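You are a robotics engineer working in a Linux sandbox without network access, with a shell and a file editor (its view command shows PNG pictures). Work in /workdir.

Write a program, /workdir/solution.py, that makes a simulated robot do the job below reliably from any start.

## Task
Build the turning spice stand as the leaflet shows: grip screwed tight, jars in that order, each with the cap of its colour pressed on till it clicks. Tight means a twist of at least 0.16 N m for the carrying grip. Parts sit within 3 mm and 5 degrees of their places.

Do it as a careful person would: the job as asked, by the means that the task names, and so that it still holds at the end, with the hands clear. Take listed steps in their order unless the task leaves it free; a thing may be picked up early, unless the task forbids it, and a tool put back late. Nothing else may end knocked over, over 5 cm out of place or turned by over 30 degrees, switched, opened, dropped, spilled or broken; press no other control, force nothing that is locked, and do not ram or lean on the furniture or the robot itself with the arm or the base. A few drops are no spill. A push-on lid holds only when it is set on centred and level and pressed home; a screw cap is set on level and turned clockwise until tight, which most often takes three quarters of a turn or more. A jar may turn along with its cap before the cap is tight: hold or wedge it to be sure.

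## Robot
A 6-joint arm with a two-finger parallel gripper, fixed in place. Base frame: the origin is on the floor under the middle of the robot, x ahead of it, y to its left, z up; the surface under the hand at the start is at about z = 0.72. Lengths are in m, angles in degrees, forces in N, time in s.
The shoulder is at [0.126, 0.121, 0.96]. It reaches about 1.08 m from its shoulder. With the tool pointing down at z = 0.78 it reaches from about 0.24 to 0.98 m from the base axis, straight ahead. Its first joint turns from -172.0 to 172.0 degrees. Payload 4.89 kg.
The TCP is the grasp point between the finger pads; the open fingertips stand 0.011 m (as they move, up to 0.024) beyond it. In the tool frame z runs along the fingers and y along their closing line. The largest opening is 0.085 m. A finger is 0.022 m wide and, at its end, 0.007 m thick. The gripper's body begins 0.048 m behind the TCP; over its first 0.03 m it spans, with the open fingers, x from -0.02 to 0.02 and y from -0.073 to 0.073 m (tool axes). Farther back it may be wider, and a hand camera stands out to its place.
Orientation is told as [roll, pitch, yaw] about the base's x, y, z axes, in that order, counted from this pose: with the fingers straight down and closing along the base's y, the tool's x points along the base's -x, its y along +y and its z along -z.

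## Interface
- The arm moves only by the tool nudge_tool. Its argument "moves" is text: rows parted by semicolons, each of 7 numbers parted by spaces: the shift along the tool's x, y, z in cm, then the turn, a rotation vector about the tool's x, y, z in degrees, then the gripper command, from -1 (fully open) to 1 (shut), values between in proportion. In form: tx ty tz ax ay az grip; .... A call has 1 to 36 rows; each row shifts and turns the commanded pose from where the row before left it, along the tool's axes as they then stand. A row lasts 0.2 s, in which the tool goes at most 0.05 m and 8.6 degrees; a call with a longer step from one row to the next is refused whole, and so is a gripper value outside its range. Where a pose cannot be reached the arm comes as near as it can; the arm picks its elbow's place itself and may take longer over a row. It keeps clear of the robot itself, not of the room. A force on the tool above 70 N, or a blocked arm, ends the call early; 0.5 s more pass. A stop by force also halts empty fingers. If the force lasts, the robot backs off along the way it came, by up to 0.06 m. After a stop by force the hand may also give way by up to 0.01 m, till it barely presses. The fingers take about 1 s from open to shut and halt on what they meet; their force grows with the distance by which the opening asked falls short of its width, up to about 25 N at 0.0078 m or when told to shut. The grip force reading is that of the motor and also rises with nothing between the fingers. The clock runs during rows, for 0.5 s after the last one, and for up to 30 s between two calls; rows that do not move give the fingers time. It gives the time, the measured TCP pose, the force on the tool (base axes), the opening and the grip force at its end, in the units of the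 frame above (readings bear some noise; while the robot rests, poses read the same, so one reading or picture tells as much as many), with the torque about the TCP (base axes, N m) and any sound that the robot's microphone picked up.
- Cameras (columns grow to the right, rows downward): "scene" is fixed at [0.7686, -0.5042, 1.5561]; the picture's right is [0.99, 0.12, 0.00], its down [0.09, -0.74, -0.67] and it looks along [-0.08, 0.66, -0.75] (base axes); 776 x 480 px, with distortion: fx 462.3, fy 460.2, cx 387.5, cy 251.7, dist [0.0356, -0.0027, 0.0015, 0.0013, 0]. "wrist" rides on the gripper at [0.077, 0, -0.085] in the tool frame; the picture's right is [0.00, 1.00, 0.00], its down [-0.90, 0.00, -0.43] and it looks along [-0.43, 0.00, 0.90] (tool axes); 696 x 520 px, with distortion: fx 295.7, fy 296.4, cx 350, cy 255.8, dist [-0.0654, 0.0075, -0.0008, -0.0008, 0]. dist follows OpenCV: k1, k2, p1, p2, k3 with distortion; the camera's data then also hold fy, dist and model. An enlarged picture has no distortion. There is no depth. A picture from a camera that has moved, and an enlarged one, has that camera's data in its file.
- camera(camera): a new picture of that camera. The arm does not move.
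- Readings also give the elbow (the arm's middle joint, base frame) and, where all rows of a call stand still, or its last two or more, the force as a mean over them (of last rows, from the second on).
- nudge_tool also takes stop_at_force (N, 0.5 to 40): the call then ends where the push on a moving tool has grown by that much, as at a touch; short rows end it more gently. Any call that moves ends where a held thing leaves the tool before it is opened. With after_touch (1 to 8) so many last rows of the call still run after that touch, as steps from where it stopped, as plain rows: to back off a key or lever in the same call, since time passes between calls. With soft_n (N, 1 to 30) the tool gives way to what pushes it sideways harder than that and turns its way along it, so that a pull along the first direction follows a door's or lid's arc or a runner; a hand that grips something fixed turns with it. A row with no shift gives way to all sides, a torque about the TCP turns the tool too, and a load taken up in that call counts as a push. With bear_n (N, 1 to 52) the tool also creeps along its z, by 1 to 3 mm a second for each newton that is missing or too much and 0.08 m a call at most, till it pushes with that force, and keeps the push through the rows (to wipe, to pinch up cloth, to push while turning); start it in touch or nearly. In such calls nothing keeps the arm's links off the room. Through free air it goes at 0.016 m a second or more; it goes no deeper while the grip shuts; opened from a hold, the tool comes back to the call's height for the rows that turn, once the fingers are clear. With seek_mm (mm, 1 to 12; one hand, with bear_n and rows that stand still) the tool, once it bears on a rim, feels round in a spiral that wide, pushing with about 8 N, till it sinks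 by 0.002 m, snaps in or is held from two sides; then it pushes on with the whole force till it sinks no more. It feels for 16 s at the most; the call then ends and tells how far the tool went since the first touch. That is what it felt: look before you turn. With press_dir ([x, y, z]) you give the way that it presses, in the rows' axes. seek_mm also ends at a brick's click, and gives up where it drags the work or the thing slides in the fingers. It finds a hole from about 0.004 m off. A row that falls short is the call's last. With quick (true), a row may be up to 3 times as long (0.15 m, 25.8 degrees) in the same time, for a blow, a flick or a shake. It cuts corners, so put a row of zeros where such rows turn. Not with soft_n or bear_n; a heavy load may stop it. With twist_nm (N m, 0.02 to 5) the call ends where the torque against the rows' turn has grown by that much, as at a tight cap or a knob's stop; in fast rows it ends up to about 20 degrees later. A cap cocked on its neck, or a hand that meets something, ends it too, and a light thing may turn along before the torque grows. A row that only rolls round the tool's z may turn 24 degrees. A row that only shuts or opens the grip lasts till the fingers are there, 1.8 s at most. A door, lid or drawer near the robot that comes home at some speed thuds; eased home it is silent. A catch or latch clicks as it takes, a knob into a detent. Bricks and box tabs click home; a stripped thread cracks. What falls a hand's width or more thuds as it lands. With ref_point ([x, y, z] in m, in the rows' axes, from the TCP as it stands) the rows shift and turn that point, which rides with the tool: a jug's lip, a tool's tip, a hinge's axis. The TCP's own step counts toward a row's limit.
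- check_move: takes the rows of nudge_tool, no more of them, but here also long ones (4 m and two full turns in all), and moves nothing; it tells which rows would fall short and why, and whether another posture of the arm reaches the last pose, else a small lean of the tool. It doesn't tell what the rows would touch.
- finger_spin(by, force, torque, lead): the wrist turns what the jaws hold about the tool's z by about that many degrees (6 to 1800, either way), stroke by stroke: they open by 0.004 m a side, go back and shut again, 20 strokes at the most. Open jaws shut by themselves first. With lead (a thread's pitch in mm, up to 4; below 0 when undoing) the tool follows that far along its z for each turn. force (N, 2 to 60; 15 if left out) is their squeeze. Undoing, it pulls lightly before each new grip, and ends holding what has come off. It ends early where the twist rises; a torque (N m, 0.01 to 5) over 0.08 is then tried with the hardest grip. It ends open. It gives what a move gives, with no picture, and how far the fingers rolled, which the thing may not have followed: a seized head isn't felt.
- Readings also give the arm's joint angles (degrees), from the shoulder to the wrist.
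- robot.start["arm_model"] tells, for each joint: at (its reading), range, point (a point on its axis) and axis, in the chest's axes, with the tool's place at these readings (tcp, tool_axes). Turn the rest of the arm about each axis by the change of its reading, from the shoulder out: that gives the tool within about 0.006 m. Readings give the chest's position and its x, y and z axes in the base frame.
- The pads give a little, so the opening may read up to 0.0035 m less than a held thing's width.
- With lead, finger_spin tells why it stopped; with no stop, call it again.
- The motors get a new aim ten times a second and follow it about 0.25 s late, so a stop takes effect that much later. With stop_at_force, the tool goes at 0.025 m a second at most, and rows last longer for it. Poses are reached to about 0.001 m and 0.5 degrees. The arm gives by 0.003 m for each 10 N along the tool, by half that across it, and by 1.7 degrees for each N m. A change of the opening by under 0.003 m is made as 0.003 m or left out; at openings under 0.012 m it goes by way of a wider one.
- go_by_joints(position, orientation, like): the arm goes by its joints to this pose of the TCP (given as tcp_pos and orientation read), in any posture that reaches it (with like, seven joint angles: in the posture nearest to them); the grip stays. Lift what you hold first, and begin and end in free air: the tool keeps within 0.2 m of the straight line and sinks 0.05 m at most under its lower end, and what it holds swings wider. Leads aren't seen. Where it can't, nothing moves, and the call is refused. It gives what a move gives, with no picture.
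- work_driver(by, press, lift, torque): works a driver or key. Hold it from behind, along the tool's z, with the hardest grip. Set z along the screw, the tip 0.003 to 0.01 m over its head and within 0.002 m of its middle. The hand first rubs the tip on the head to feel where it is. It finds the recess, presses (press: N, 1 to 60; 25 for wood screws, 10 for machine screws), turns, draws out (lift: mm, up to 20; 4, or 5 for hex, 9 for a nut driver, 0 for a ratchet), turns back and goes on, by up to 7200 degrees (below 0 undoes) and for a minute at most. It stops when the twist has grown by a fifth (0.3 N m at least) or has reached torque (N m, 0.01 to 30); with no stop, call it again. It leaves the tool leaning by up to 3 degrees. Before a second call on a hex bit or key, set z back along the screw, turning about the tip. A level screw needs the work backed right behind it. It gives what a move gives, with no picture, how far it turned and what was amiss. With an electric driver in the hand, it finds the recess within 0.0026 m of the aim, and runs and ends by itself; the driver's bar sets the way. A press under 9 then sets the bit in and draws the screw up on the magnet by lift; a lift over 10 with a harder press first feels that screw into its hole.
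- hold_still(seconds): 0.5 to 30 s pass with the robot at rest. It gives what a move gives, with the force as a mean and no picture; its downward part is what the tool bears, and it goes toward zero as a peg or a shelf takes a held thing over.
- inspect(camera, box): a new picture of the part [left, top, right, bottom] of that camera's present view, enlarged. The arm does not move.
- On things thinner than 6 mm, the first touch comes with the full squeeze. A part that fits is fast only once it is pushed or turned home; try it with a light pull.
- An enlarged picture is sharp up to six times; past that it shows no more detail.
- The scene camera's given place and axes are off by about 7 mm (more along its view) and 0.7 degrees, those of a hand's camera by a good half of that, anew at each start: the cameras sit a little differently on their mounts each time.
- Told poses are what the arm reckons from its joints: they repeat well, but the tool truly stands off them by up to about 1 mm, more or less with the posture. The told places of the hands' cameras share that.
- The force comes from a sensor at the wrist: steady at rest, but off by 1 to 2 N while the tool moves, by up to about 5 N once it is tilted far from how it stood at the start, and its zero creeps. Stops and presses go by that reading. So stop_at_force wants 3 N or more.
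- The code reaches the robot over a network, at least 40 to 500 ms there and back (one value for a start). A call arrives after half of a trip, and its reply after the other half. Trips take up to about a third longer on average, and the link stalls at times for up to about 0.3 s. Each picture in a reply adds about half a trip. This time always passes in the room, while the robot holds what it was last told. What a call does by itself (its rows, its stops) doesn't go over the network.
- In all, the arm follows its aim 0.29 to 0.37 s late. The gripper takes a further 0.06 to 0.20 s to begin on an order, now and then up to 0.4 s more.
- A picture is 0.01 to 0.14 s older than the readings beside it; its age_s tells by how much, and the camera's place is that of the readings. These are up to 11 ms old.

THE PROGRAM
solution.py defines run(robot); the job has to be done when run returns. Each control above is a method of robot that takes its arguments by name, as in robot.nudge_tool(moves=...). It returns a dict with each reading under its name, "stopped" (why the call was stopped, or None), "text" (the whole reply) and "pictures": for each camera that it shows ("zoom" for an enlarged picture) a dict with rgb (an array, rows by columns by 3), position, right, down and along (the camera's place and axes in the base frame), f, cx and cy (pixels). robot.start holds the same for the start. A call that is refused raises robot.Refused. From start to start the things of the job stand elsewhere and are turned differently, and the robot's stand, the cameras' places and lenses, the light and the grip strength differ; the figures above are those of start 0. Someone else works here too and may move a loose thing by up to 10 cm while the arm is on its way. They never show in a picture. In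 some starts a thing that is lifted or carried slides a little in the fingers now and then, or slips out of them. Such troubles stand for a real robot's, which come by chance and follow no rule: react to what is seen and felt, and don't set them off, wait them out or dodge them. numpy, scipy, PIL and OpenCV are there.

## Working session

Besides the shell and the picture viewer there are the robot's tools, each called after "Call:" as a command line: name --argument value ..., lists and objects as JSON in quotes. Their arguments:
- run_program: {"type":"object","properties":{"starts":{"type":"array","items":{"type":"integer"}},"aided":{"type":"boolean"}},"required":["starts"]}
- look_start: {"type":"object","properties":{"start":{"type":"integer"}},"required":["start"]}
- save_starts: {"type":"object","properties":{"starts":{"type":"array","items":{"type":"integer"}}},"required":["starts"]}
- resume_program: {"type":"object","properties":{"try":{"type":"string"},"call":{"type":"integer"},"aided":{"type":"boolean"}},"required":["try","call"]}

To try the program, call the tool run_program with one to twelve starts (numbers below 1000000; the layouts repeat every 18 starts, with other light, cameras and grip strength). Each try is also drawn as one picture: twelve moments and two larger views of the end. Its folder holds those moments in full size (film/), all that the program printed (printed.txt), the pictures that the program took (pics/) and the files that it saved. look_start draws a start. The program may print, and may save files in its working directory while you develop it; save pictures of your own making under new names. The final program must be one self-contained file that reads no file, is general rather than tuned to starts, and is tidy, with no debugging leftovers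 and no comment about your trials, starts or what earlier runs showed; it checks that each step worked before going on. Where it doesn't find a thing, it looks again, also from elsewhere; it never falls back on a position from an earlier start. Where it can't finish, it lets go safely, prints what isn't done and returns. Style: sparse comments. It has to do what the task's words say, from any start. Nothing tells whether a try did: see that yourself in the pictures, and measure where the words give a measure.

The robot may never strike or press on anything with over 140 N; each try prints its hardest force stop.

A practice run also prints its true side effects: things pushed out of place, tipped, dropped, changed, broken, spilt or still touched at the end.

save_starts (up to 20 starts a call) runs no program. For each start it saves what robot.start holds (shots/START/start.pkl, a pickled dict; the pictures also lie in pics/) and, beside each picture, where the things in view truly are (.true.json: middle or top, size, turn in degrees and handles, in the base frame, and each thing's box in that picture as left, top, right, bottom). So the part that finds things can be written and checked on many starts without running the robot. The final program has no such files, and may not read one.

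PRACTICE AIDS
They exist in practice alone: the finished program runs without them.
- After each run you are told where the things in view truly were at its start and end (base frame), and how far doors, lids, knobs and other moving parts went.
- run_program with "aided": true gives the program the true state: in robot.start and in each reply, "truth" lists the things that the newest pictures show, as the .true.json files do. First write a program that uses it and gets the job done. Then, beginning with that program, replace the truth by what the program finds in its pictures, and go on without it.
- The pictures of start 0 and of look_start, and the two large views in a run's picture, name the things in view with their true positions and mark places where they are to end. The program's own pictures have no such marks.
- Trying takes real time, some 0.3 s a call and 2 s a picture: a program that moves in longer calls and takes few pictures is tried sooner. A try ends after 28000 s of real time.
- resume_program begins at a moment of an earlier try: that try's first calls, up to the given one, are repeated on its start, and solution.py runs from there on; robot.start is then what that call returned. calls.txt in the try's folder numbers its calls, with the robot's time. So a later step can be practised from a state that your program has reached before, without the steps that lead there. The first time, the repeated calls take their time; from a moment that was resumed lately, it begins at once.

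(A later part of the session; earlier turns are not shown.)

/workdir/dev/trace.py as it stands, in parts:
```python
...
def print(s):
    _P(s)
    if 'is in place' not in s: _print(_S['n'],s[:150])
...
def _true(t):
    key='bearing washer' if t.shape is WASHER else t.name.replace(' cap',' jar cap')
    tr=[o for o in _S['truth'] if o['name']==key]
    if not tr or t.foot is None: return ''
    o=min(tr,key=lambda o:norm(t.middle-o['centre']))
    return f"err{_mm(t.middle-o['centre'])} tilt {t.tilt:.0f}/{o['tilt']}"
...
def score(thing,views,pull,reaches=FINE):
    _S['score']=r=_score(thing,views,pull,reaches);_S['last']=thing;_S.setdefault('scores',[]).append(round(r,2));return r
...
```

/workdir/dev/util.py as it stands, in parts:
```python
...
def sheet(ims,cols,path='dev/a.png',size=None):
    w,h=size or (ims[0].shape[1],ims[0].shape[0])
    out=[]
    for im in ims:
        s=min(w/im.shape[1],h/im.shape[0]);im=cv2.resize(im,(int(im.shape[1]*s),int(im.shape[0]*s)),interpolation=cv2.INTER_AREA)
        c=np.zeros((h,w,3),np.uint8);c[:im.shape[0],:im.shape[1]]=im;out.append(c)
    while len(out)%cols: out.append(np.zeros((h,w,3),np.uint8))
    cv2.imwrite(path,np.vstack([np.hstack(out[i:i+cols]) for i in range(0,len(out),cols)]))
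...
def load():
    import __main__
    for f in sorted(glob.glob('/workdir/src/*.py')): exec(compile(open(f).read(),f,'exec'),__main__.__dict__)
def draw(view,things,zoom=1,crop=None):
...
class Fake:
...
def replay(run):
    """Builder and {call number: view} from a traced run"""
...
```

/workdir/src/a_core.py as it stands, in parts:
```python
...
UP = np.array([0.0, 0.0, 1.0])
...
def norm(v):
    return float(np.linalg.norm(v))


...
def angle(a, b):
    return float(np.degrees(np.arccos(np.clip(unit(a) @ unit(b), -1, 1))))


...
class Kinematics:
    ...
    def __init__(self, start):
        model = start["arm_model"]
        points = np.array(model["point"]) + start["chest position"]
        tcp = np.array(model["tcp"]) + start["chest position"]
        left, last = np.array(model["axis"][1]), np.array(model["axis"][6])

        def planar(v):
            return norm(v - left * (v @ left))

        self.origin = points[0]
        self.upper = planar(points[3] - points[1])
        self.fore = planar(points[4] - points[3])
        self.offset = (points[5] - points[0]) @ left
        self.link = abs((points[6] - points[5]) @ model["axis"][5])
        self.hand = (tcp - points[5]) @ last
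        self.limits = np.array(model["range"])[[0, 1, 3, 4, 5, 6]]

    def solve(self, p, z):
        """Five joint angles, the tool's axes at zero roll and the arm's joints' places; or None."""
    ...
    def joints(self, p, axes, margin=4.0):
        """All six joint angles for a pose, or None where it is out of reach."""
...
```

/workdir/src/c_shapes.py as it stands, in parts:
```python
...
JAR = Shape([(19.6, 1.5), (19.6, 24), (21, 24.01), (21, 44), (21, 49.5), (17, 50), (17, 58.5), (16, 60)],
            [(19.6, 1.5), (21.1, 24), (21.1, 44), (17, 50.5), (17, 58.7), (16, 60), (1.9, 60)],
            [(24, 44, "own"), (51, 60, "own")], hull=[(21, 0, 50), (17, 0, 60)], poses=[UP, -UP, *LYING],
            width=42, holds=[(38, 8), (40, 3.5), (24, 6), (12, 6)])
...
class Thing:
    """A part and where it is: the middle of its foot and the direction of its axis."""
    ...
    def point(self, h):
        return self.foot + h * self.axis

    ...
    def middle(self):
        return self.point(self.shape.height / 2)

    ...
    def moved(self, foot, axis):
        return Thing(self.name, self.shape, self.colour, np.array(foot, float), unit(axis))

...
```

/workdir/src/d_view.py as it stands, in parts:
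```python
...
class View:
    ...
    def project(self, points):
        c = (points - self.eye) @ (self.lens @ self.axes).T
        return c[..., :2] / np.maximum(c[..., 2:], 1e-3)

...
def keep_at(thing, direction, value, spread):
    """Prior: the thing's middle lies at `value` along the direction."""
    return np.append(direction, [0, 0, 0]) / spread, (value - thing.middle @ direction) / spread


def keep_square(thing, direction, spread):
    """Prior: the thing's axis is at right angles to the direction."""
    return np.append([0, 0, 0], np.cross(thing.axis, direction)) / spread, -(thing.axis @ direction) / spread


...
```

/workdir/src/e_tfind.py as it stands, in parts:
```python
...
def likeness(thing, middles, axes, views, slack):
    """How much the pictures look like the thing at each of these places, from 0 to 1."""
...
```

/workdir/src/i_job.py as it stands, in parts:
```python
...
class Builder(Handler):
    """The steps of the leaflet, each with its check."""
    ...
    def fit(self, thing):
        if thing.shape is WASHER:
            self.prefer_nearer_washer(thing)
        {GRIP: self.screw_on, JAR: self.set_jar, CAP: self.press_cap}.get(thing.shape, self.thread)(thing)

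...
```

```bash
cd /workdir; cat dev/util.py dev/log.sh; sed -n 74,90p runs/010_start17/calls.txt | cut -c1-330; W=240 dev/log.sh 010_start2 | awk -F'[][ ]' '$2>=195' | head -50
```

```text
import pickle,cv2,numpy as np,glob,json
def sheet(ims,cols,path='dev/a.png',size=None):
    w,h=size or (ims[0].shape[1],ims[0].shape[0])
    out=[]
    for im in ims:
        s=min(w/im.shape[1],h/im.shape[0]);im=cv2.resize(im,(int(im.shape[1]*s),int(im.shape[0]*s)),interpolation=cv2.INTER_AREA)
        c=np.zeros((h,w,3),np.uint8);c[:im.shape[0],:im.shape[1]]=im;out.append(c)
    while len(out)%cols: out.append(np.zeros((h,w,3),np.uint8))
    cv2.imwrite(path,np.vstack([np.hstack(out[i:i+cols]) for i in range(0,len(out),cols)]))
def bgr(p): return p['rgb'][:,:,::-1].copy()
def load():
    import __main__
    for f in sorted(glob.glob('/workdir/src/*.py')): exec(compile(open(f).read(),f,'exec'),__main__.__dict__)
def draw(view,things,zoom=1,crop=None):
    im=np.clip(view.image[:,:,::-1],0,255).astype(np.uint8)
    o=np.zeros(2)
    if crop:
        u=view.project(things[0].middle if crop is True or np.isscalar(crop) else crop[0]);s=crop if np.isscalar(crop) else crop[1]
        h=int(s*view.scale(things[0].middle));o=np.round(u-h)
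        im=cv2.warpAffine(im,np.array([[1,0,-o[0]],[0,1,-o[1]]],float),(2*h,2*h));zoom=420/(2*h)
    im=cv2.resize(im,None,fx=zoom,fy=zoom,interpolation=cv2.INTER_CUBIC)
    for t in things:
        P,_=t.edges(view.eye,max(0.0012,5/zoom/view.scale(t.middle)))
        for u in (view.project(P)-o+.5)*zoom-.5:
            if abs(u).max()<3000: cv2.circle(im,(int(u[0]*16),int(u[1]*16)),10,(255,255,0),-1,cv2.LINE_AA,4)
    return im
def ringfit(thing,views,r,h,reaches=(.0012,.0008,.0005,.0004,.0003,.0003)):
    import __main__ as M
    r/=1000;h/=1000
    for reach in reaches:
        A=[];b=[]
        for v in views:
            fr=np.column_stack([*M.across(thing.axis),thing.axis]);t=np.linspace(0,6.283,90,endpoint=False)
            rad=np.column_stack([np.cos(t),np.sin(t),0*t]);loc=rad*r+[0,0,h]
            s=thing.shape.in_sight(loc+rad*.0006+[0,0,.0003],fr.T@(v.eye-thing.foot))
            if s.sum()<4: continue
            P=thing.foot+loc[s]@fr.T;Tn=np.column_stack([-np.sin(t),np.cos(t),0*t])[s]@fr.T
            off,way,clear,seen=v.match_edges(P,Tn,reach)
            w=seen*clear/(1+(off/(.35*reach))**2)
            A.append(np.column_stack([(way*(rad[s]@fr.T)).sum(1),way@thing.axis])*w[:,None]);b.append(off*w)
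        d=np.linalg.lstsq(np.vstack(A+[np.eye(2)*.3]),np.concatenate(b+[[0,0]]),rcond=None)[0];r+=d[0];h+=d[1]
    return float(round(r*1000,2)),float(round(h*1000,2))
def side(thing,v,R,h0,h1,ppm):
    import __main__ as M
    u=M.unit(np.cross(thing.axis,v.eye-thing.foot))
    a,b=np.meshgrid(np.arange(-R,R,1/ppm),np.arange(h1,h0,-1/ppm))
    im=v.sample(v.image,v.project(thing.foot+(a[...,None]*u+b[...,None]*thing.axis)/1000))[:,:,::-1].clip(0,255).astype(np.uint8).copy()
    for h in range(0,h1,10):
        y=int((h1-h)*ppm);cv2.line(im,(0,y),(im.shape[1],y),(255,255,255),1);cv2.putText(im,str(h),(0,y-2),0,.4,(0,255,255))
    for r in range(-R//5*5,R,5):
        x=int((r+R)*ppm);cv2.line(im,(x,0),(x,im.shape[0]),(255,255,0) if r%10==0 else (120,120,0),1)
    return im

CAL={0:([1.74,-1.47,-4.77],[.14,-.12,-.26]),2:([-2.12,-1.79,-.77],[.08,-.12,-.51]),3:([.47,.99,-2.89],[.11,-.08,.19]),4:([3.77,2.98,-9.99],[-.02,-.23,.22]),5:([.36,.80,2.53],[-.11,.44,-.19]),9:([2.44,.08,-.15],[.22,-.04,-.33]),10:([-1.74,-1.27,4.56],[.26,-.18,.17]),13:([-4.91,1.90,5.81],[-.39,-.07,-.45]),16:([-.02,-2.40,-.66],[-.31,-.60,-.20])}
POST={0:(.6080,.1986),2:(.4671,.2692),3:(.6793,.1997),4:(.5727,.2335),5:(.5381,.2686),9:(.6440,.1626),10:(.6784,.3400),13:(.6453,.3024),16:(.6444,.2329)}
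def readpic(f):
    d=json.load(open(f[:-4]+'.json'));d=dict(d);d['rgb']=cv2.imread(f)[:,:,::-1].copy();return d
def survey(s,run='006'):
    import __main__ as M
    st=pickle.load(open(f'/workdir/shots/{s}/start.pkl','rb'))
    w=st['pictures']['wrist'];A0=M.Rotation.from_euler('xyz',st['orientation'],degrees=True).as_matrix()@M.FINGERS_DOWN
    C0=np.array([w['right'],w['down'],w['along']]);R=C0@A0;t=A0.T@(np.array(w['position'])-st['tcp_pos'])
    m=np.array([*np.array(CAL[s][0])/1000,*np.radians(CAL[s][1])]);V=[]
    for f in sorted(glob.glob(f'/workdir/runs/{run}_start{s}/pics/*_wrist.png'))[1:]:
        p=readpic(f);C=np.array([p['right'],p['down'],p['along']]);A=C.T@R
        V.append(M.View(p,(np.array(p['position'])-A@t,A,.085),m))
    return V,M.Station(POST[s],-45.),st
def truth(s): return json.load(open(f'/workdir/shots/{s}/pics/000_scene.true.json'))['things']
class Fake:
    def __init__(s,n): s.start=pickle.load(open(f'/workdir/shots/{n}/start.pkl','rb'))
def truepost(s):
    import __main__ as M
    t=[o for o in truth(s) if o['name']=='ball ring'][0];return np.array(t['centre'])-.045*M.heading(-45)-.160*M.heading(45)
def fakeview(c,p,axes,w=.085):
    import __main__ as M
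    pic=dict(c.robot.start['pictures']['wrist']);p0,a0=c.wide_pose;R=axes@a0.T
    for k in('right','down','along'): pic[k]=R@np.array(pic[k])
    pic['position']=p+R@(np.array(pic['position'])-p0);return M.View(pic,(p,axes,w))
def recorded(s,folder=None):
    import __main__ as M
    d=pickle.load(open(f"/workdir/runs/{folder or ('007' if s<9 else '008')}_start{s}/log.pkl",'rb'))
    c=M.Builder(Fake(s));c.mount,post=pickle.load(open('/workdir/dev/cal.pkl','rb'))[s];c.station=M.Station(post,d["yaw"]);G={};dz=M.UP*(M.BOARD_Z-post[2])
    for l in d['log']:
        l['pic']['position']=l['pic']['position']+dz;v=M.View(l['pic'],(l['p']+dz,l['axes'],l['width']),c.mount);v.truth=l['truth'];G.setdefault(l['tag'],[]).append(v)

    M.find_leaflet(c.station,G['round'])
    for k in G:
        for v in G[k] if k!='cal' else []: v.hide(c.station.leaflet_corners(),1)
    c.gain=M.white_balance(c.station,G['round'])
    for vs in G.values():
        for v in vs: v.gain=c.gain
    T={}
    for v in G['round']:
        for o in v.truth: T[o['name']+(str(c.station.local(np.array(o['centre']))[0]<-.15) if 'washer' in o['name'] else '')]=o
    return c,G,list(T.values())
def planned(s):
    import __main__ as M
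    d=pickle.load(open(f"/workdir/runs/{('007' if s<9 else '008')}_start{s}/log.pkl",'rb'))
    c=M.Builder(Fake(s));c.mount,post=pickle.load(open('/workdir/dev/cal.pkl','rb'))[s];c.station=M.Station(post,d['yaw'])
    for t,(f,a) in zip(c.things,pickle.load(open(f'/workdir/dev/found{s}.pkl','rb'))): t.foot,t.axis=f,a
    F=pickle.load(open('/workdir/dev/furn.pkl','rb'))[s];c.station.leaflet=M.Plan(F[1],F[2]);c.station.doubt=0
    c.arm.p,c.arm.axes=c.station.place(0,0,1.0),M.hanging(-135)
    return c
def replay(run):
    """Builder and {call number: view} from a traced run"""
    import __main__ as M
    d=pickle.load(open(f'/workdir/runs/{run}/log.pkl','rb'));s=int(run.split('start')[1])
    c=M.Builder(Fake(s%18));c.mount,c.gain,c.turned=d['mount'],d['gain'],d['turned'];c.station=M.Station(d['post'],d['yaw']);c.station.leaflet=M.Plan(*d['leaflet']);c.station.doubt=0
    files=[f for f in sorted(glob.glob(f'/workdir/runs/{run}/pics/*.png'),key=lambda f:int(f.split('/')[-1].split('_')[0])) if not f.split('/')[-1].startswith('000')]
    assert len(files)==len(d['log']),(len(files),len(d['log']))
    class L(dict):
        def __missing__(s,n):
            f,l=[(f,l) for f,l in zip(files,d['log']) if l['n']==n][0]
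            v=M.View(dict(l['pic'],rgb=cv2.imread(f)[:,:,::-1]),(l['p'],l['axes'],l['width']),c.mount,c.gain,l['offset']);v.truth=l['truth'];v.held=l['held'];v.kind=l['kind'];s[n]=v;return v
    V=L();V.log=d['log'];return c,V
def tr(v,name): return [o for o in v.truth if o['name']==name][0]
#!/bin/bash
cut -c1-${W:-190} /workdir/runs/$1/trace.txt | sed 's/stopped in row \([0-9]*\): the force on the tool changed.*/F\1/; s/np.float64//g; s/; the commanded pose.*//'
74 173.3 s nudge_tool
75 174.4 s nudge_tool
76 176.3 s nudge_tool
77 176.3 s camera
78 180.0 s nudge_tool
79 180.0 s inspect
80 187.2 s nudge_tool
81 187.2 s camera
82 189.1 s nudge_tool
83 190.1 s nudge_tool
84 191.1 s nudge_tool
85 192.2 s nudge_tool
86 193.2 s nudge_tool
87 194.2 s nudge_tool
88 195.2 s nudge_tool
[198 545] shown_in_place ('toothpick jar', True, 'score [0.65]', [0.3, 0.1, -0.0], (-53.2), 'err[0.1, -0.1, -0.0] tilt 0/0')
[198 545] The toothpick jar is in place.
[204 562] look_for ('ginger jar', 0.03, True, [248.8, 209.3], 0, 'err[-0.7, -0.2, -0.0] tilt 0/0')
[204 562] plan_grasp ginger jar cost 0 rest 0 tool 0 span 0.042 open 0.058
[209 572] pick ('ginger jar', True, 'score [0.71]', 'err[-1.0, -0.4, 0.0] tilt 0/0', 0.0422)
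[211 579] measure_held ('score [0.58, 0.74]', [-5.1, 0.0, 40.2], [0.349, -0.0, -0.937], 'err[-4.3, -3.7, 10.6] tilt 20/0')
[211 579] Trying again: the ginger jar has turned in the fingers.
[214 584] measure_held ('score [0.75, 0.73]', [-5.0, 0.0, 40.2], [0.349, -0.0, -0.937], 'err[-1.0, -1.0, 12.5] tilt 0/20')
[216 586]     nudge_tool {'stop_at_force': 4} [-0.2, 0.3, 1.9] z 0.7765 F2
[216 586] Trying again: something is in the way of the ginger jar.
[219 591] measure_held ('score [0.72, 0.57]', [-5.4, 0.0, 40.2], [0.349, 0.0, -0.937], 'err[-0.2, -1.2, 12.2] tilt 0/20')
[221 594]     nudge_tool {'stop_at_force': 4} [0.1, 0.6, 1.6] z 0.7763 F2
[221 594] Trying again: something is in the way of the ginger jar.
[224 598] measure_held ('score [0.73, 0.58]', [-5.7, 0.0, 40.2], [0.349, 0.0, -0.937], 'err[-1.0, -1.0, 12.2] tilt 0/20')
[226 601]     nudge_tool {'stop_at_force': 4} [-0.3, 0.4, 1.8] z 0.7764 F2
[226 601] Trying again: something is in the way of the ginger jar.
[229 605] measure_held ('score [0.7, 0.68]', [-5.5, 0.0, 40.2], [0.349, 0.0, -0.937], 'err[-1.0, -0.5, 11.5] tilt 0/20')
[231 608]     nudge_tool {'stop_at_force': 4} [-0.4, 0.0, 1.6] z 0.7764 F3
[231 608] Trying again: something is in the way of the ginger jar.
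[234 613] measure_held ('score [0.72, 0.71]', [-5.3, 0.0, 40.2], [0.349, -0.0, -0.937], 'err[-0.4, -1.0, 12.4] tilt 0/20')
[236 615]     nudge_tool {'stop_at_force': 4} [-0.5, 0.0, 1.6] z 0.7762 F3
[236 615] Trying again: something is in the way of the ginger jar.
[236 615] Stopped: the ginger jar could not be fitted.
[239 620] measure_held ('score [0.68, 0.67]', [-5.3, 0.0, 40.2], [0.349, 0.0, -0.937], 'err[-0.2, -1.4, 12.1] tilt 0/20')
[241 622]     nudge_tool {'stop_at_force': 4} [-0.1, 0.1, 1.2] z 0.7763 F2
[241 622] Stopped: something is in the way of the ginger jar.
[241 622] Not done: ginger jar, thyme jar, curry jar, chilli jar, pepper jar, salt jar, blue cap, orange cap, green cap, yellow cap, red cap, black cap, white cap.
```

View /workdir/runs/010_start17/film.png

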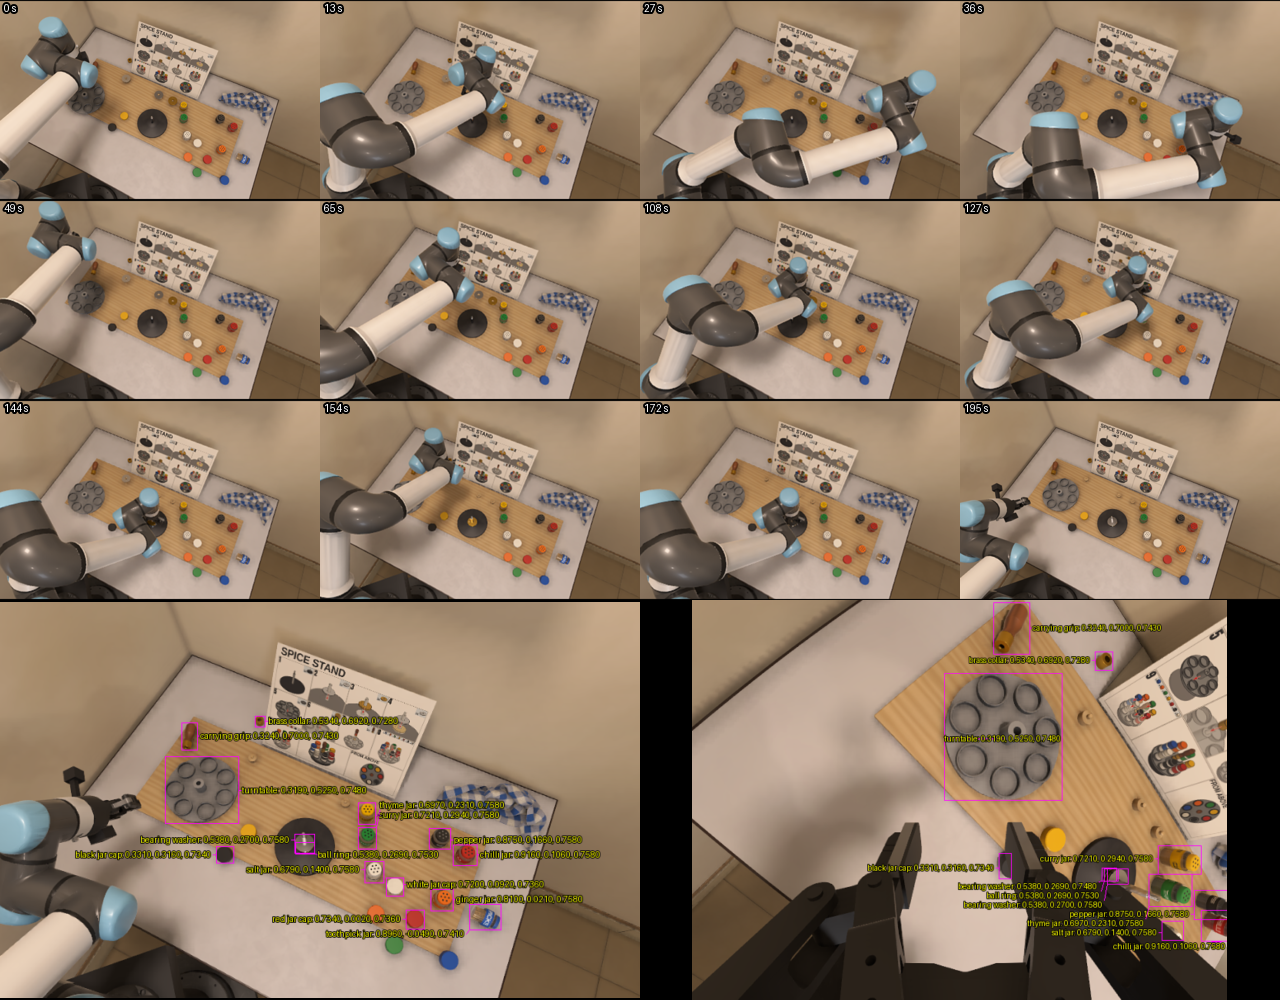

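```bash
cd /workdir; cat > dev/t20.py <<'E'
import sys;sys.path.insert(0,'dev');from util import *;load()
c,V=replay('010_start2')
ims=[]
for n in (211,214,219):
    v=V[n];print(n,v.held,[ (o['centre'],o['tilt']) for o in v.truth if o['name']=='ginger jar'],v.hand[0],v.hand[1][:,2])
    t=Thing('g',JAR,'orange',v.hand[0]+v.hand[1]@np.array([-.0051,0,.0402]),v.hand[1]@np.array([.349,0,-.937]))
    o=tr(v,'ginger jar');print(o)
    ims.append(draw(v,[t]))
sheet(ims,3,size=(560,420))
c,V=replay('010_start17')
l=V.log[-1];print(l['p'],l['axes'],c.arm.model.joints(l['p'],l['axes']),c.arm.model.solve(l['p'],l['axes'][:,2])[2])
print(c.robot.start['arm_model'])
E
python3 dev/t20.py; cat runs/010_start17/printed.txt | tail -5; ls runs/010_start17; grep -h "" runs/010_start2/calls.txt | sed -n 208,212p
```

```text
211 ('ginger jar', array([-0.00070964,  0.        ,  0.05247256]), array([ 0.00349074,  0.        , -0.99999391])) [([0.447, 0.199, 0.867], 0)] [0.4472    0.1983    0.8896951] [ 0.  0. -1.]
{'name': 'ginger jar', 'centre': [0.447, 0.199, 0.867], 'size': [0.042, 0.042, 0.06], 'yaw': -63.0, 'tilt': 0, 'foot_top_z': [0.837, 0.897]}
214 ('ginger jar', array([-0.00505399,  0.        ,  0.04020182]), array([ 0.34918849, -0.        , -0.93705251])) [([0.242, 0.212, 0.768], 20)] [0.2458    0.2191    0.7898951] [-0.17887697 -0.29919259 -0.93727628]
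{'name': 'ginger jar', 'centre': [0.242, 0.212, 0.768], 'size': [0.042, 0.042, 0.06], 'yaw': -36.0, 'tilt': 20, 'foot_top_z': [0.732, 0.805]}
219 ('ginger jar', array([-0.00496984,  0.        ,  0.04020119]), array([ 0.34918407, -0.        , -0.93705415])) [([0.241, 0.211, 0.768], 20)] [0.2452    0.2176    0.7897951] [-0.16688692 -0.30423013 -0.93786608]
{'name': 'ginger jar', 'centre': [0.241, 0.211, 0.768], 'size': [0.042, 0.042, 0.06], 'yaw': -36.0, 'tilt': 20, 'foot_top_z': [0.732, 0.805]}
[0.1637     0.5482     1.00989881] [[ 0.04319489  0.95963131  0.27792437]
 [ 0.98932555 -0.00233345 -0.14570348]
 [-0.1391731   0.28125133 -0.94948857]] [ 73.18556665  13.41715146  95.55716691 105.41390498 107.95020038
 165.08627809] (array([0.08862397, 0.09439002, 1.37335467]), array([0.19584378, 0.4491961 , 1.24591451]), array([0.06757181, 0.48795895, 1.24591451]), array([0.09643306, 0.58346509, 1.23970661]))
{'at': [50.4, 10.08, 0.0, 100.57, 110.66, 90.06, 50.36], 'range': [[-170.0, 170.0], [-95.0, 112.0], [0.0, 0.0], [2.0, 164.0], [-66.0, 273.0], [-170.0, 170.0], [-175.0, 175.0]], 'point': [[0.06, 0.0, 0.0], [-0.0463, 0.088, 0.0], [-0.0463, 0.088, 0.0], [0.102, 0.0618, 0.4184], [0.3358, 0.3444, 0.2802], [0.238, 0.4254, 0.2802], [0.3018, 0.5024, 0.1803]], 'axis': [[0.0, 0.0, 1.0], [-0.7705, 0.6374, 0.0], [0.0, 0.0, 0.0], [-0.7705, 0.6374, 0.0], [0.7705, -0.6374, 0.0], [-0.6374, -0.7705, -0.0003], [0.001, -0.0004, -1.0]], 'slides': [False, False, False, False, False, False, False], 'tcp': [0.302, 0.5023, 0.0382], 'tool_axes': [[-1.0, -0.0006, -0.001], [-0.0006, 1.0, -0.0004], [0.001, -0.0004, -1.0]]}
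86 Trying again: the arm did not get through: None.
87 Trying again: the arm did not get through: None.
87 Stopped: the turntable could not be fitted.
88 Stopped: the arm did not get through: None.
88 Not done: turntable, brass collar, carrying grip, toothpick jar, ginger jar, thyme jar, curry jar, chilli jar, pepper jar, salt jar, blue cap, orange 
calls.txt
film
film.png
log.pkl
pics
printed.txt
solution.py
trace.txt
208 570.2 s nudge_tool
209 572.3 s nudge_tool
210 578.6 s nudge_tool
211 578.8 s inspect
212 580.8 s nudge_tool
```

View /workdir/dev/a.png

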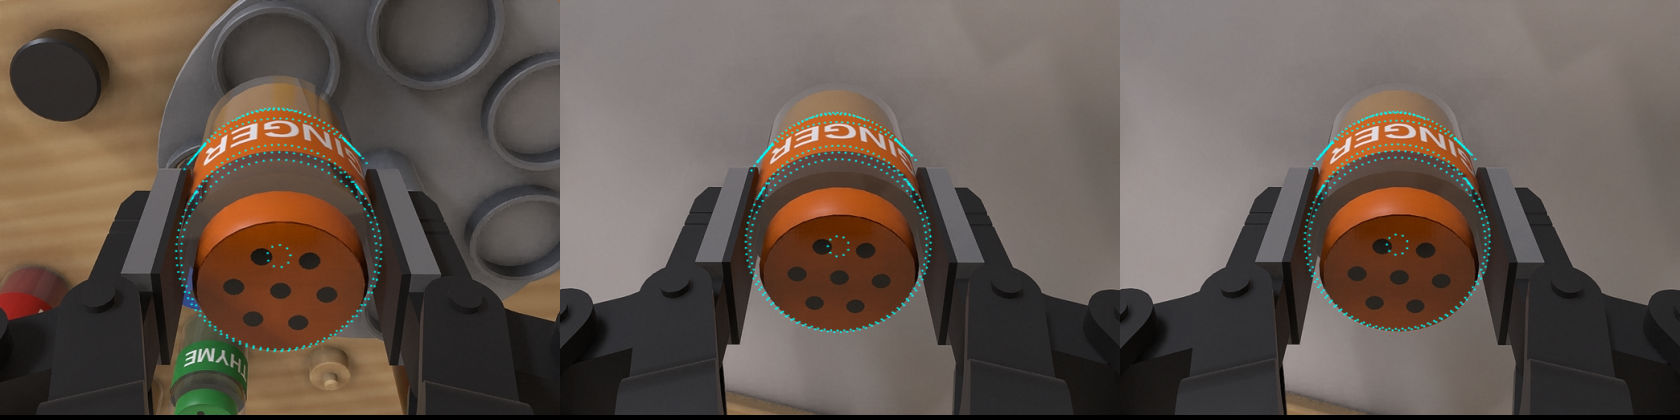

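```bash
cd /workdir; ls runs | tail -14 | tr '\n' ' '; cat > dev/t21.py <<'E'
import sys,os;sys.path.insert(0,'dev');from util import *;load()
for run in sorted(os.listdir('runs')):
    if run[:3] not in('009','010') or not os.path.exists(f'runs/{run}/log.pkl'): continue
    d=pickle.load(open(f'runs/{run}/log.pkl','rb'))
    L={l['n']:l for l in d['log']}
    for line in open(f'runs/{run}/trace.txt'):
        if 'measure_held' not in line: continue
        n=int(line[1:].split()[0]);l=L[n];name,foot,axis=l['held']
        key='bearing washer' if 'washer' in name else name.replace(' cap',' jar cap')
        o=[o for o in l['truth'] if o['name']==key]
        if not o: continue
        sh=[t for t in Builder(Fake(0)).things if t.name==name][0].shape
        mid=l['p']+l['axes']@(foot+axis*sh.height/2)
        o=min(o,key=lambda o:norm(mid-o['centre']));e=l['axes'].T@(o['centre']-mid)*1000
        tilt=angle(l['axes']@axis,UP)
        sc=eval(line.split("score ")[1].split("'")[0])
        if norm(e)>2 or abs(tilt-o['tilt'])>2.5 or sc[1]-sc[0]>.04 or max(sc)<.55: print(run,n,name,'slide',e.round(1),'tilt',round(tilt),o['tilt'],sc,line.split('err')[1].strip())
E
python3 dev/t21.py
```

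```text
008_start15 008_start16 008_start17 008_start9 009_start10 009_start14 009_start16 009_start5 010_start10 010_start16 010_start17 010_start2 010_start5 010_start9 Traceback (most recent call last):
  File "/workdir/dev/t21.py", line 6, in <module>
    for line in open(f'runs/{run}/trace.txt'):
                ~~~~^^^^^^^^^^^^^^^^^^^^^^^^^
FileNotFoundError: [Errno 2] No such file or directory: 'runs/009_start10/trace.txt'
```

```bash
cd /workdir; sed -i "s#for line in open(f'runs/{run}/trace.txt'):#for line in open(f'runs/{run}/trace.txt' if run[:3]=='010' else f'runs/{run}/printed.txt'):#; s#if 'measure_held' not in line#if '] measure_held' not in line#" dev/t21.py; python3 dev/t21.py
```

```text
009_start10 42 lower washer slide [ 0.5 -0.3 -0.4] tilt 0 0 [0.76, 0.83] [-1.3, -0.8, 0.2] tilt 0/0')
009_start10 159 carrying grip slide [-0.1  0.7 -0.3] tilt 90 87 [0.52, 0.56] [0.1, -0.7, -0.3] tilt 90/87')
009_start10 187 carrying grip slide [-0.4 -0.2 -0.7] tilt 0 1 [0.44, 0.45] [-0.7, -0.4, -0.7] tilt 0/1')
009_start14 96 turntable slide [0.8 0.3 0.1] tilt 0 0 [0.72, 0.77] [1.2, 0.7, 0.1] tilt 0/0')
009_start14 168 carrying grip slide [ 1.5  0.2 -1.8] tilt 0 2 [0.46, 0.47] [0.0, -0.2, -3.2] tilt 0/2')
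009_start14 187 carrying grip slide [ 0.3 -0.2  0.1] tilt 0 0 [0.46, 0.4] [0.2, 0.4, 0.1] tilt 0/0')
009_start16 85 turntable slide [-0.5  0.4 -0.3] tilt 0 0 [0.52, 0.67] [-0.4, -0.9, -0.0] tilt 1/0')
009_start16 127 carrying grip slide [0.2 0.4 0. ] tilt 90 88 [0.5, 0.55] [0.9, 0.3, 0.2] tilt 90/88')
009_start16 155 carrying grip slide [-0.5  0.5  0.5] tilt 0 0 [0.4, 0.42] [-0.2, -1.0, 0.5] tilt 0/0')
009_start5 39 lower washer slide [-0.4 -0.   0.5] tilt 0 0 [0.87, 0.92] [-0.2, -0.1, 0.5] tilt 0/0')
009_start5 252 carrying grip slide [ 3.2  0.4 -2.7] tilt 0 2 [0.45, 0.46] [1.2, -0.5, -5.1] tilt 0/2')
009_start5 263 carrying grip slide [ 0.5 -0.3  0.2] tilt 0 0 [0.46, 0.47] [-0.9, -0.4, 0.2] tilt 0/0')
010_start10 229 ginger jar slide [-0.4  0.1  3. ] tilt 0 2 [0.51, 0.67] [-0.2, -0.1, 0.8] tilt 3/2')
010_start10 365 pepper jar slide [-0.1 -0.4  0.5] tilt 0 0 [0.69, 0.73] [-0.7, 0.1, 0.5] tilt 0/0')
010_start16 84 turntable slide [-0.7  0.5 -0.2] tilt 0 0 [0.51, 0.64] [-0.0, -0.7, 0.2] tilt 1/0')
010_start16 126 carrying grip slide [-0.   0.7 -0.3] tilt 90 90 [0.54, 0.64] [2.4, 1.1, -1.6] tilt 87/90')
010_start16 210 ginger jar slide [-1.  -0.5  0.7] tilt 90 90 [0.63, 0.68] [-0.0, -0.6, 1.1] tilt 90/90')
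010_start16 227 ginger jar slide [-0.4  0.4  2.4] tilt 0 1 [0.62, 0.66] [-2.1, 0.4, 1.3] tilt 0/1')
010_start16 238 ginger jar slide [0.8 0.3 0.1] tilt 0 0 [0.6, 0.73] [0.1, -0.6, 1.6] tilt 2/0')
010_start16 373 pepper jar slide [-0.9  0.3 -0.3] tilt 0 0 [0.68, 0.76] [0.4, -0.0, 0.7] tilt 3/0')
010_start16 405 salt jar slide [-1.6 -0.1  1.8] tilt 0 1 [0.65, 0.59] [1.5, -1.1, 1.8] tilt 0/1')
010_start16 553 white cap slide [-1.3 -0.2  0.3] tilt 0 0 [0.71, 0.77] [-0.2, -1.7, 2.0] tilt 1/0')
010_start2 155 carrying grip slide [-0.2  0.3  0.2] tilt 0 0 [0.48, 0.36] [-0.4, -0.8, 0.2] tilt 0/0')
010_start2 211 ginger jar slide [0.4 0.7 0.2] tilt 0 0 [0.58, 0.74] [-4.3, -3.7, 10.6] tilt 20/0')
010_start2 214 ginger jar slide [-5.5 -0.4 11.2] tilt 0 20 [0.75, 0.73] [-1.0, -1.0, 12.5] tilt 0/20')
010_start2 219 ginger jar slide [-5.7  0.5 11.1] tilt 0 20 [0.72, 0.57] [-0.2, -1.2, 12.2] tilt 0/20')
010_start2 224 ginger jar slide [-5.8 -0.4 11. ] tilt 0 20 [0.73, 0.58] [-1.0, -1.0, 12.2] tilt 0/20')
010_start2 229 ginger jar slide [-4.7 -0.6 10.5] tilt 0 20 [0.7, 0.68] [-1.0, -0.5, 11.5] tilt 0/20')
010_start2 234 ginger jar slide [-5.1  0.2 11.2] tilt 0 20 [0.72, 0.71] [-0.4, -1.0, 12.4] tilt 0/20')
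010_start2 239 ginger jar slide [-5.4  0.5 10.9] tilt 0 20 [0.68, 0.67] [-0.2, -1.4, 12.1] tilt 0/20')
010_start5 143 carrying grip slide [ 0.4 -0.3 -0.3] tilt 0 0 [0.52, 0.51] [-0.7, 0.3, 0.3] tilt 0/0')
010_start5 194 toothpick jar slide [-0.3  0.6  0. ] tilt 0 0 [0.53, 0.54] [0.0, -0.6, 0.3] tilt 0/0')
010_start5 205 toothpick jar slide [ 0.3  0.1 -0.2] tilt 0 0 [0.59, 0.64] [0.1, -0.6, -0.2] tilt 0/0')
010_start5 264 curry jar slide [-0.4  0.3 -0.1] tilt 0 0 [0.65, 0.74] [-0.9, -1.6, 0.8] tilt 2/0')
010_start9 83 turntable slide [-1.1  0.2 -0. ] tilt 1 0 [0.59, 0.69] [-0.6, -0.8, 0.4] tilt 1/0')
010_start9 136 carrying grip slide [-1.5  0.4  2.1] tilt 0 2 [0.47, 0.68] [-0.5, -0.6, -0.8] tilt 2/2')
010_start9 147 carrying grip slide [ 0.8  0.4 -0.1] tilt 0 0 [0.53, 0.43] [0.7, 0.1, -0.1] tilt 0/0')
010_start9 182 toothpick jar slide [-0.6  0.3 -0.6] tilt 0 0 [0.63, 0.68] [-0.1, -0.3, -0.6] tilt 0/0')
010_start9 197 ginger jar slide [0.3 0.7 0.2] tilt 0 0 [0.62, 0.66] [-0.9, 0.1, 0.2] tilt 0/0')
010_start9 212 thyme jar slide [ 0.4 -0.5  0. ] tilt 0 0 [0.55, 0.61] [-0.5, -0.4, 0.0] tilt 0/0')
010_start9 227 curry jar slide [-0.5  0.   0.4] tilt 0 0 [0.62, 0.66] [0.3, -0.5, 0.4] tilt 0/0')
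010_start9 317 pepper jar slide [-0.   0.2  1. ] tilt 0 0 [0.58, 0.67] [-0.1, -0.7, 0.5] tilt 3/0')
010_start9 349 salt jar slide [0.3 0.5 0.9] tilt 0 1 [0.48, 0.52] [-0.5, 0.5, 0.8] tilt 0/1')
010_start9 514 white cap slide [0.4 0.1 2. ] tilt 0 1 [0.64, 0.54] [-0.8, -0.1, 2.0] tilt 0/1')
```

```bash
cd /workdir; cat > dev/t22.py <<'E'
import sys,os;sys.path.insert(0,'dev');from util import *;load()
ims=[]
for run,n in (('010_start2',211),('010_start9',349),('010_start9',317),('010_start5',194),('010_start2',155),('010_start16',553)):
    c,V=replay(run);v=V[n];name,foot,axis=v.held;p,A,w=v.hand
    t=[t for t in c.things if t.name==name][0].moved(p+A@foot,A@axis)
    y=A[:,1];z=A[:,2];d=t.middle@z;sw=np.cross(y,t.axis)
    s=score(t,[v],lambda t:[keep_at(t,y,p@y,.0002),keep_square(t,y,.002),keep_at(t,z,d,.00005),keep_square(t,sw,.0005)]);print(name,s,fit([t.moved(t.foot,t.axis)],[v],[.0005]),likeness(t,t.middle[None],t.axis[None],[v],.0008))
    im=draw(v,[t],crop=(t.point(t.shape.height*.65),.04));ims.append(im)
    im=draw(v,[t],zoom=1.6);u=(v.project(t.point(t.shape.height*.62))*1.6).astype(int);ims[-1]=im[max(0,u[1]-330):u[1]+330,max(0,u[0]-280):u[0]+280]
sheet(ims,3,size=(560,660))
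E
python3 dev/t22.py
```

```text
ginger jar 0.5844171672913221 [0.53896596] [0.64786994]
salt jar 0.4830462974561533 [0.63955937] [0.38632328]
pepper jar 0.5847482593495958 [0.6706921] [0.52308147]
toothpick jar 0.525703623520997 [0.51715632] [0.54078011]
carrying grip 0.4816487105651621 [0.66117144] [0.35392417]
white cap 0.7075076301753978 [0.72654171] [0.6948608]
```

View /workdir/dev/a.png

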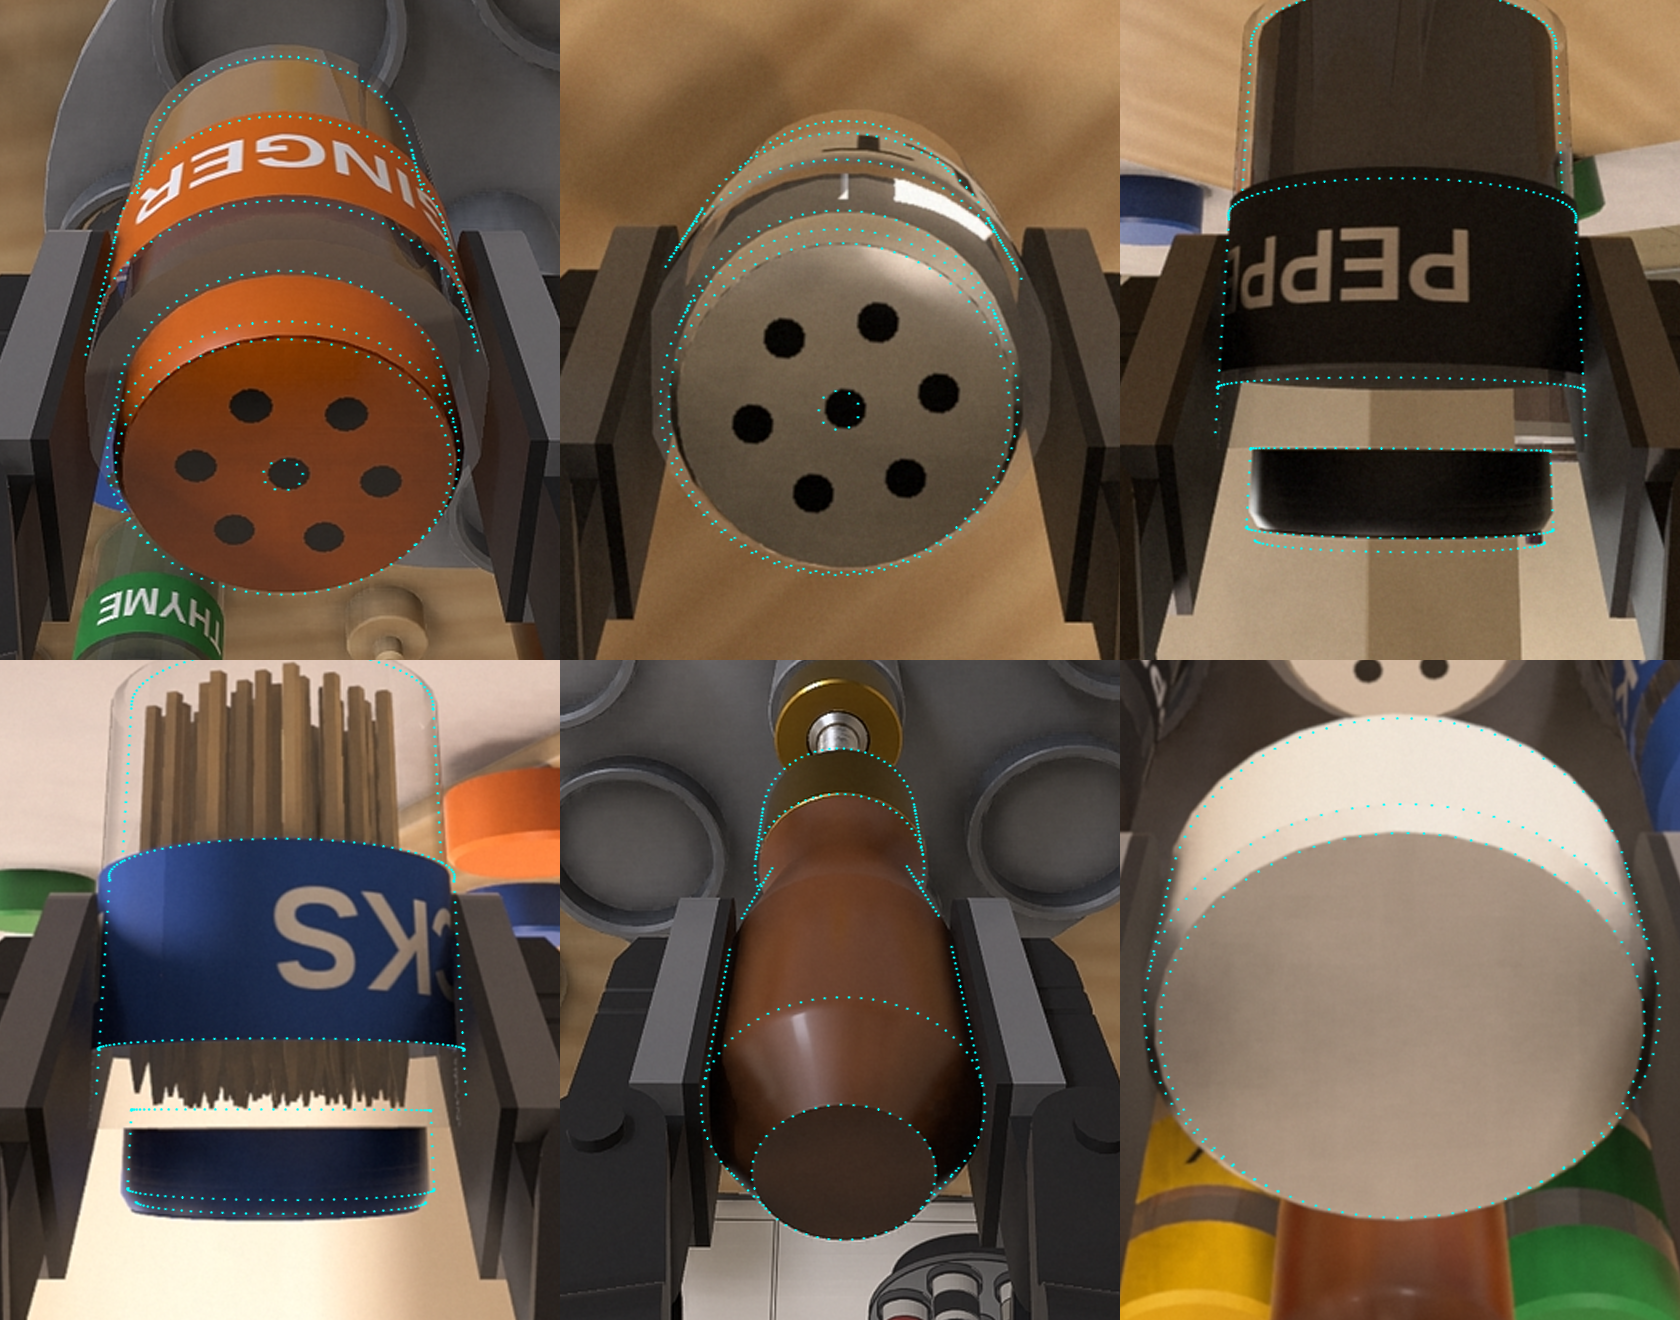

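```bash
cd /workdir; for s in 5 9 10 16; do echo "== $s"; W=200 dev/log.sh 010_start$s | grep -E "Trying|feel_in|seek|bear_n|heard|finger_spin|pick.*False|look_for.*False" | sed 's/nudge_tool//' | cut -c1-170; done; W=200 dev/log.sh 010_start9 | grep -E "lower \(" | cut -c1-60 | paste - - - 
```

```text
== 5
[158 461]     finger_spin {'by': 1800, 'force': 20, 'torque': 0.25, 'lead': 1.25} [-0.6, 0.3, 0.2] z 0.8839 fingers rolled: 1080.0 | strokes: 7
[159 499]     finger_spin {'by': 1800, 'force': 20, 'torque': 0.25, 'lead': 1.25} [-0.1, -0.2, 0.5] z 0.8834 fingers rolled: 304.0 | strokes: 4 | stopped: the twist at th
[236 676] pick ('thyme jar', False, 'score [0.0]', 'err[-59.3, -64.0, 0.0] tilt 0/0', 0.058)
[269 758]      {'bear_n': 8, 'seek_mm': 4} [0.7, -6.3, 10.0] z 0.8199 
[269 758] feel_in 767.4
[336 903]      {'bear_n': 20} [-1.5, 0.4, 17.9] z 0.8422 heard: snap
[359 954]      {'bear_n': 20} [-0.8, 0.1, 20.4] z 0.8425 heard: snap
[375 988]      {'bear_n': 20} [-1.6, -0.5, 18.6] z 0.8431 heard: snap
[391 1019]      {'bear_n': 20} [-1.2, -3.4, 18.6] z 0.8422 heard: snap
[413 1070]      {'bear_n': 20} [-5.4, -3.2, 19.5] z 0.8433 heard: snap
[429 1102]      {'bear_n': 20} [-5.1, 1.6, 18.6] z 0.8424 heard: snap
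[451 1149]      {'bear_n': 20} [-2.9, 3.6, 18.3] z 0.8437 heard: snap
== 9
[151 403]     finger_spin {'by': 1800, 'force': 20, 'torque': 0.25, 'lead': 1.25} [-0.1, -0.1, 0.3] z 0.8815 fingers rolled: 1090.0 | strokes: 7
[152 440]     finger_spin {'by': 1800, 'force': 20, 'torque': 0.25, 'lead': 1.25} [-0.2, -0.5, -0.1] z 0.8806 fingers rolled: 305.0 | strokes: 4 | stopped: the twist at t
[279 694] Trying again: the arm did not get through: stopped in row 5: the held thing left the tool
[387 947]      {'bear_n': 20} [-3.7, 1.7, 19.6] z 0.842 heard: snap
[409 995]      {'bear_n': 20} [0.8, 2.0, 18.6] z 0.8424 heard: snap
[442 1058]      {'bear_n': 20} [0.8, 0.3, 19.4] z 0.8418 heard: snap
[459 1095]      {'bear_n': 20} [-0.5, -0.1, 20.3] z 0.8411 heard: snap
[475 1125]      {'bear_n': 20} [0.2, -3.3, 19.5] z 0.8419 heard: snap
[497 1165]      {'bear_n': 20} [-3.0, -4.7, 19.8] z 0.8436 heard: snap
[519 1211]      {'bear_n': 20} [-3.6, -0.6, 18.7] z 0.8428 heard: snap
== 10
[161 426]     finger_spin {'by': 1800, 'force': 20, 'torque': 0.25, 'lead': 1.25} [-0.6, 0.1, -0.2] z 0.8828 fingers rolled: 1080.0 | strokes: 7
[162 463]     finger_spin {'by': 1800, 'force': 20, 'torque': 0.25, 'lead': 1.25} [-0.9, 0.2, -0.4] z 0.8823 fingers rolled: 307.0 | strokes: 4 | stopped: the twist at th
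[239 624] Trying again: the arm did not get through: stopped in row 5: the held thing left the tool
[417 1038]      {'bear_n': 20} [-4.9, 1.5, 18.2] z 0.844 heard: snap
[433 1070]      {'bear_n': 20} [-2.2, 3.7, 19.3] z 0.8428 heard: snap
[439 1082] pick ('green cap', False, 'score [0.0]', '', 0.058)
[457 1118]      {'bear_n': 20} [-0.5, 0.3, 20.2] z 0.8435 heard: snap
[474 1156]      {'bear_n': 20} [1.3, -0.6, 18.8] z 0.8428 heard: snap
[490 1187]      {'bear_n': 20} [-0.8, -3.8, 20.3] z 0.8446 heard: snap
[512 1234]      {'bear_n': 20} [-4.4, -2.6, 19.1] z 0.8482 heard: snap
[528 1264]      {'bear_n': 20} [-5.5, -1.2, 19.7] z 0.8437 heard: snap
== 16
[158 384]     finger_spin {'by': 1800, 'force': 20, 'torque': 0.25, 'lead': 1.25} [0.3, -0.6, 0.1] z 0.8834 fingers rolled: 1090.0 | strokes: 7
[159 422]     finger_spin {'by': 1800, 'force': 20, 'torque': 0.25, 'lead': 1.25} [-0.1, -0.9, 0.2] z 0.8828 fingers rolled: 305.0 | strokes: 4 | stopped: the twist at th
[243 598]      {'bear_n': 8, 'seek_mm': 4} [-1.3, -0.9, 9.2] z 0.8176 
[243 598] feel_in 767.7
[285 665] pick ('chilli jar', False, 'score [0.0]', 'err[-33.7, -61.2, 0.0] tilt 0/0', 0.0584)
[318 717] Trying again: no way to grip the pepper jar.
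[425 956]      {'bear_n': 20} [-3.9, -2.3, 18.4] z 0.8424 heard: snap
[447 998]      {'bear_n': 20} [-4.0, -0.5, 19.2] z 0.8435 heard: snap
[469 1039]      {'bear_n': 20} [-1.4, 3.4, 19.2] z 0.8424 heard: snap
[491 1076]      {'bear_n': 20} [0.9, 2.9, 19.0] z 0.8425 heard: snap
[514 1119]      {'bear_n': 20} [-0.1, -0.7, 18.6] z 0.8437 heard: snap
[536 1161]      {'bear_n': 20} [0.6, -1.2, 18.3] z 0.8423 heard: snap
[558 1218]      {'bear_n': 8, 'seek_mm': 4} [-0.5, -4.3, 9.1] z 0.8443 
[558 1218] feel_in 822.4
[559 1220]      {'bear_n': 20} [-0.6, -6.9, 19.5] z 0.8423 heard: snap
[41 116] lower (771.8, [-0.2, -0.1, -62.2])	[56 145] lower (771.3, [-0.1, -0.1, -62.7])	[71 176] lower (771.2, [-0.1, 0.2, -62.8])
[86 206] lower (763.4, [-0.0, 0.7, -70.6])	[118 272] lower (800.0, [-0.2, 0.4, -34.0])	[150 338] lower (822.2, [0.2, 0.8, -11.8])
[186 507] lower (767.7, [0.4, -0.1, -8.6])	[201 536] lower (768.4, [0.3, -0.2, -7.9])	[216 568] lower (767.8, [0.0, -0.4, -8.5])
[231 595] lower (768.3, [0.3, 0.3, -8.0])	[246 621] lower (768.3, [0.4, -0.3, -8.0])	[332 832] lower (768.4, [0.5, -0.4, -7.9])
[365 901] lower (770.5, [0.1, 0.1, -5.8])	[386 945] lower (825.0, [0.1, -0.0, -3.0])	[408 993] lower (821.1, [0.2, 0.3, -6.9])
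[441 1056] lower (821.4, [0.6, 0.1, -6.6])	[458 1093] lower (820.5, [0.5, 0.1, -7.5])	[474 1123] lower (821.0, [1.3, -0.6, -7.0])
[496 1163] lower (825.7, [-0.1, -0.0, -2.3])	[518 1209] lower (822.5, [-0.9, 0.2, -5.5])	
```

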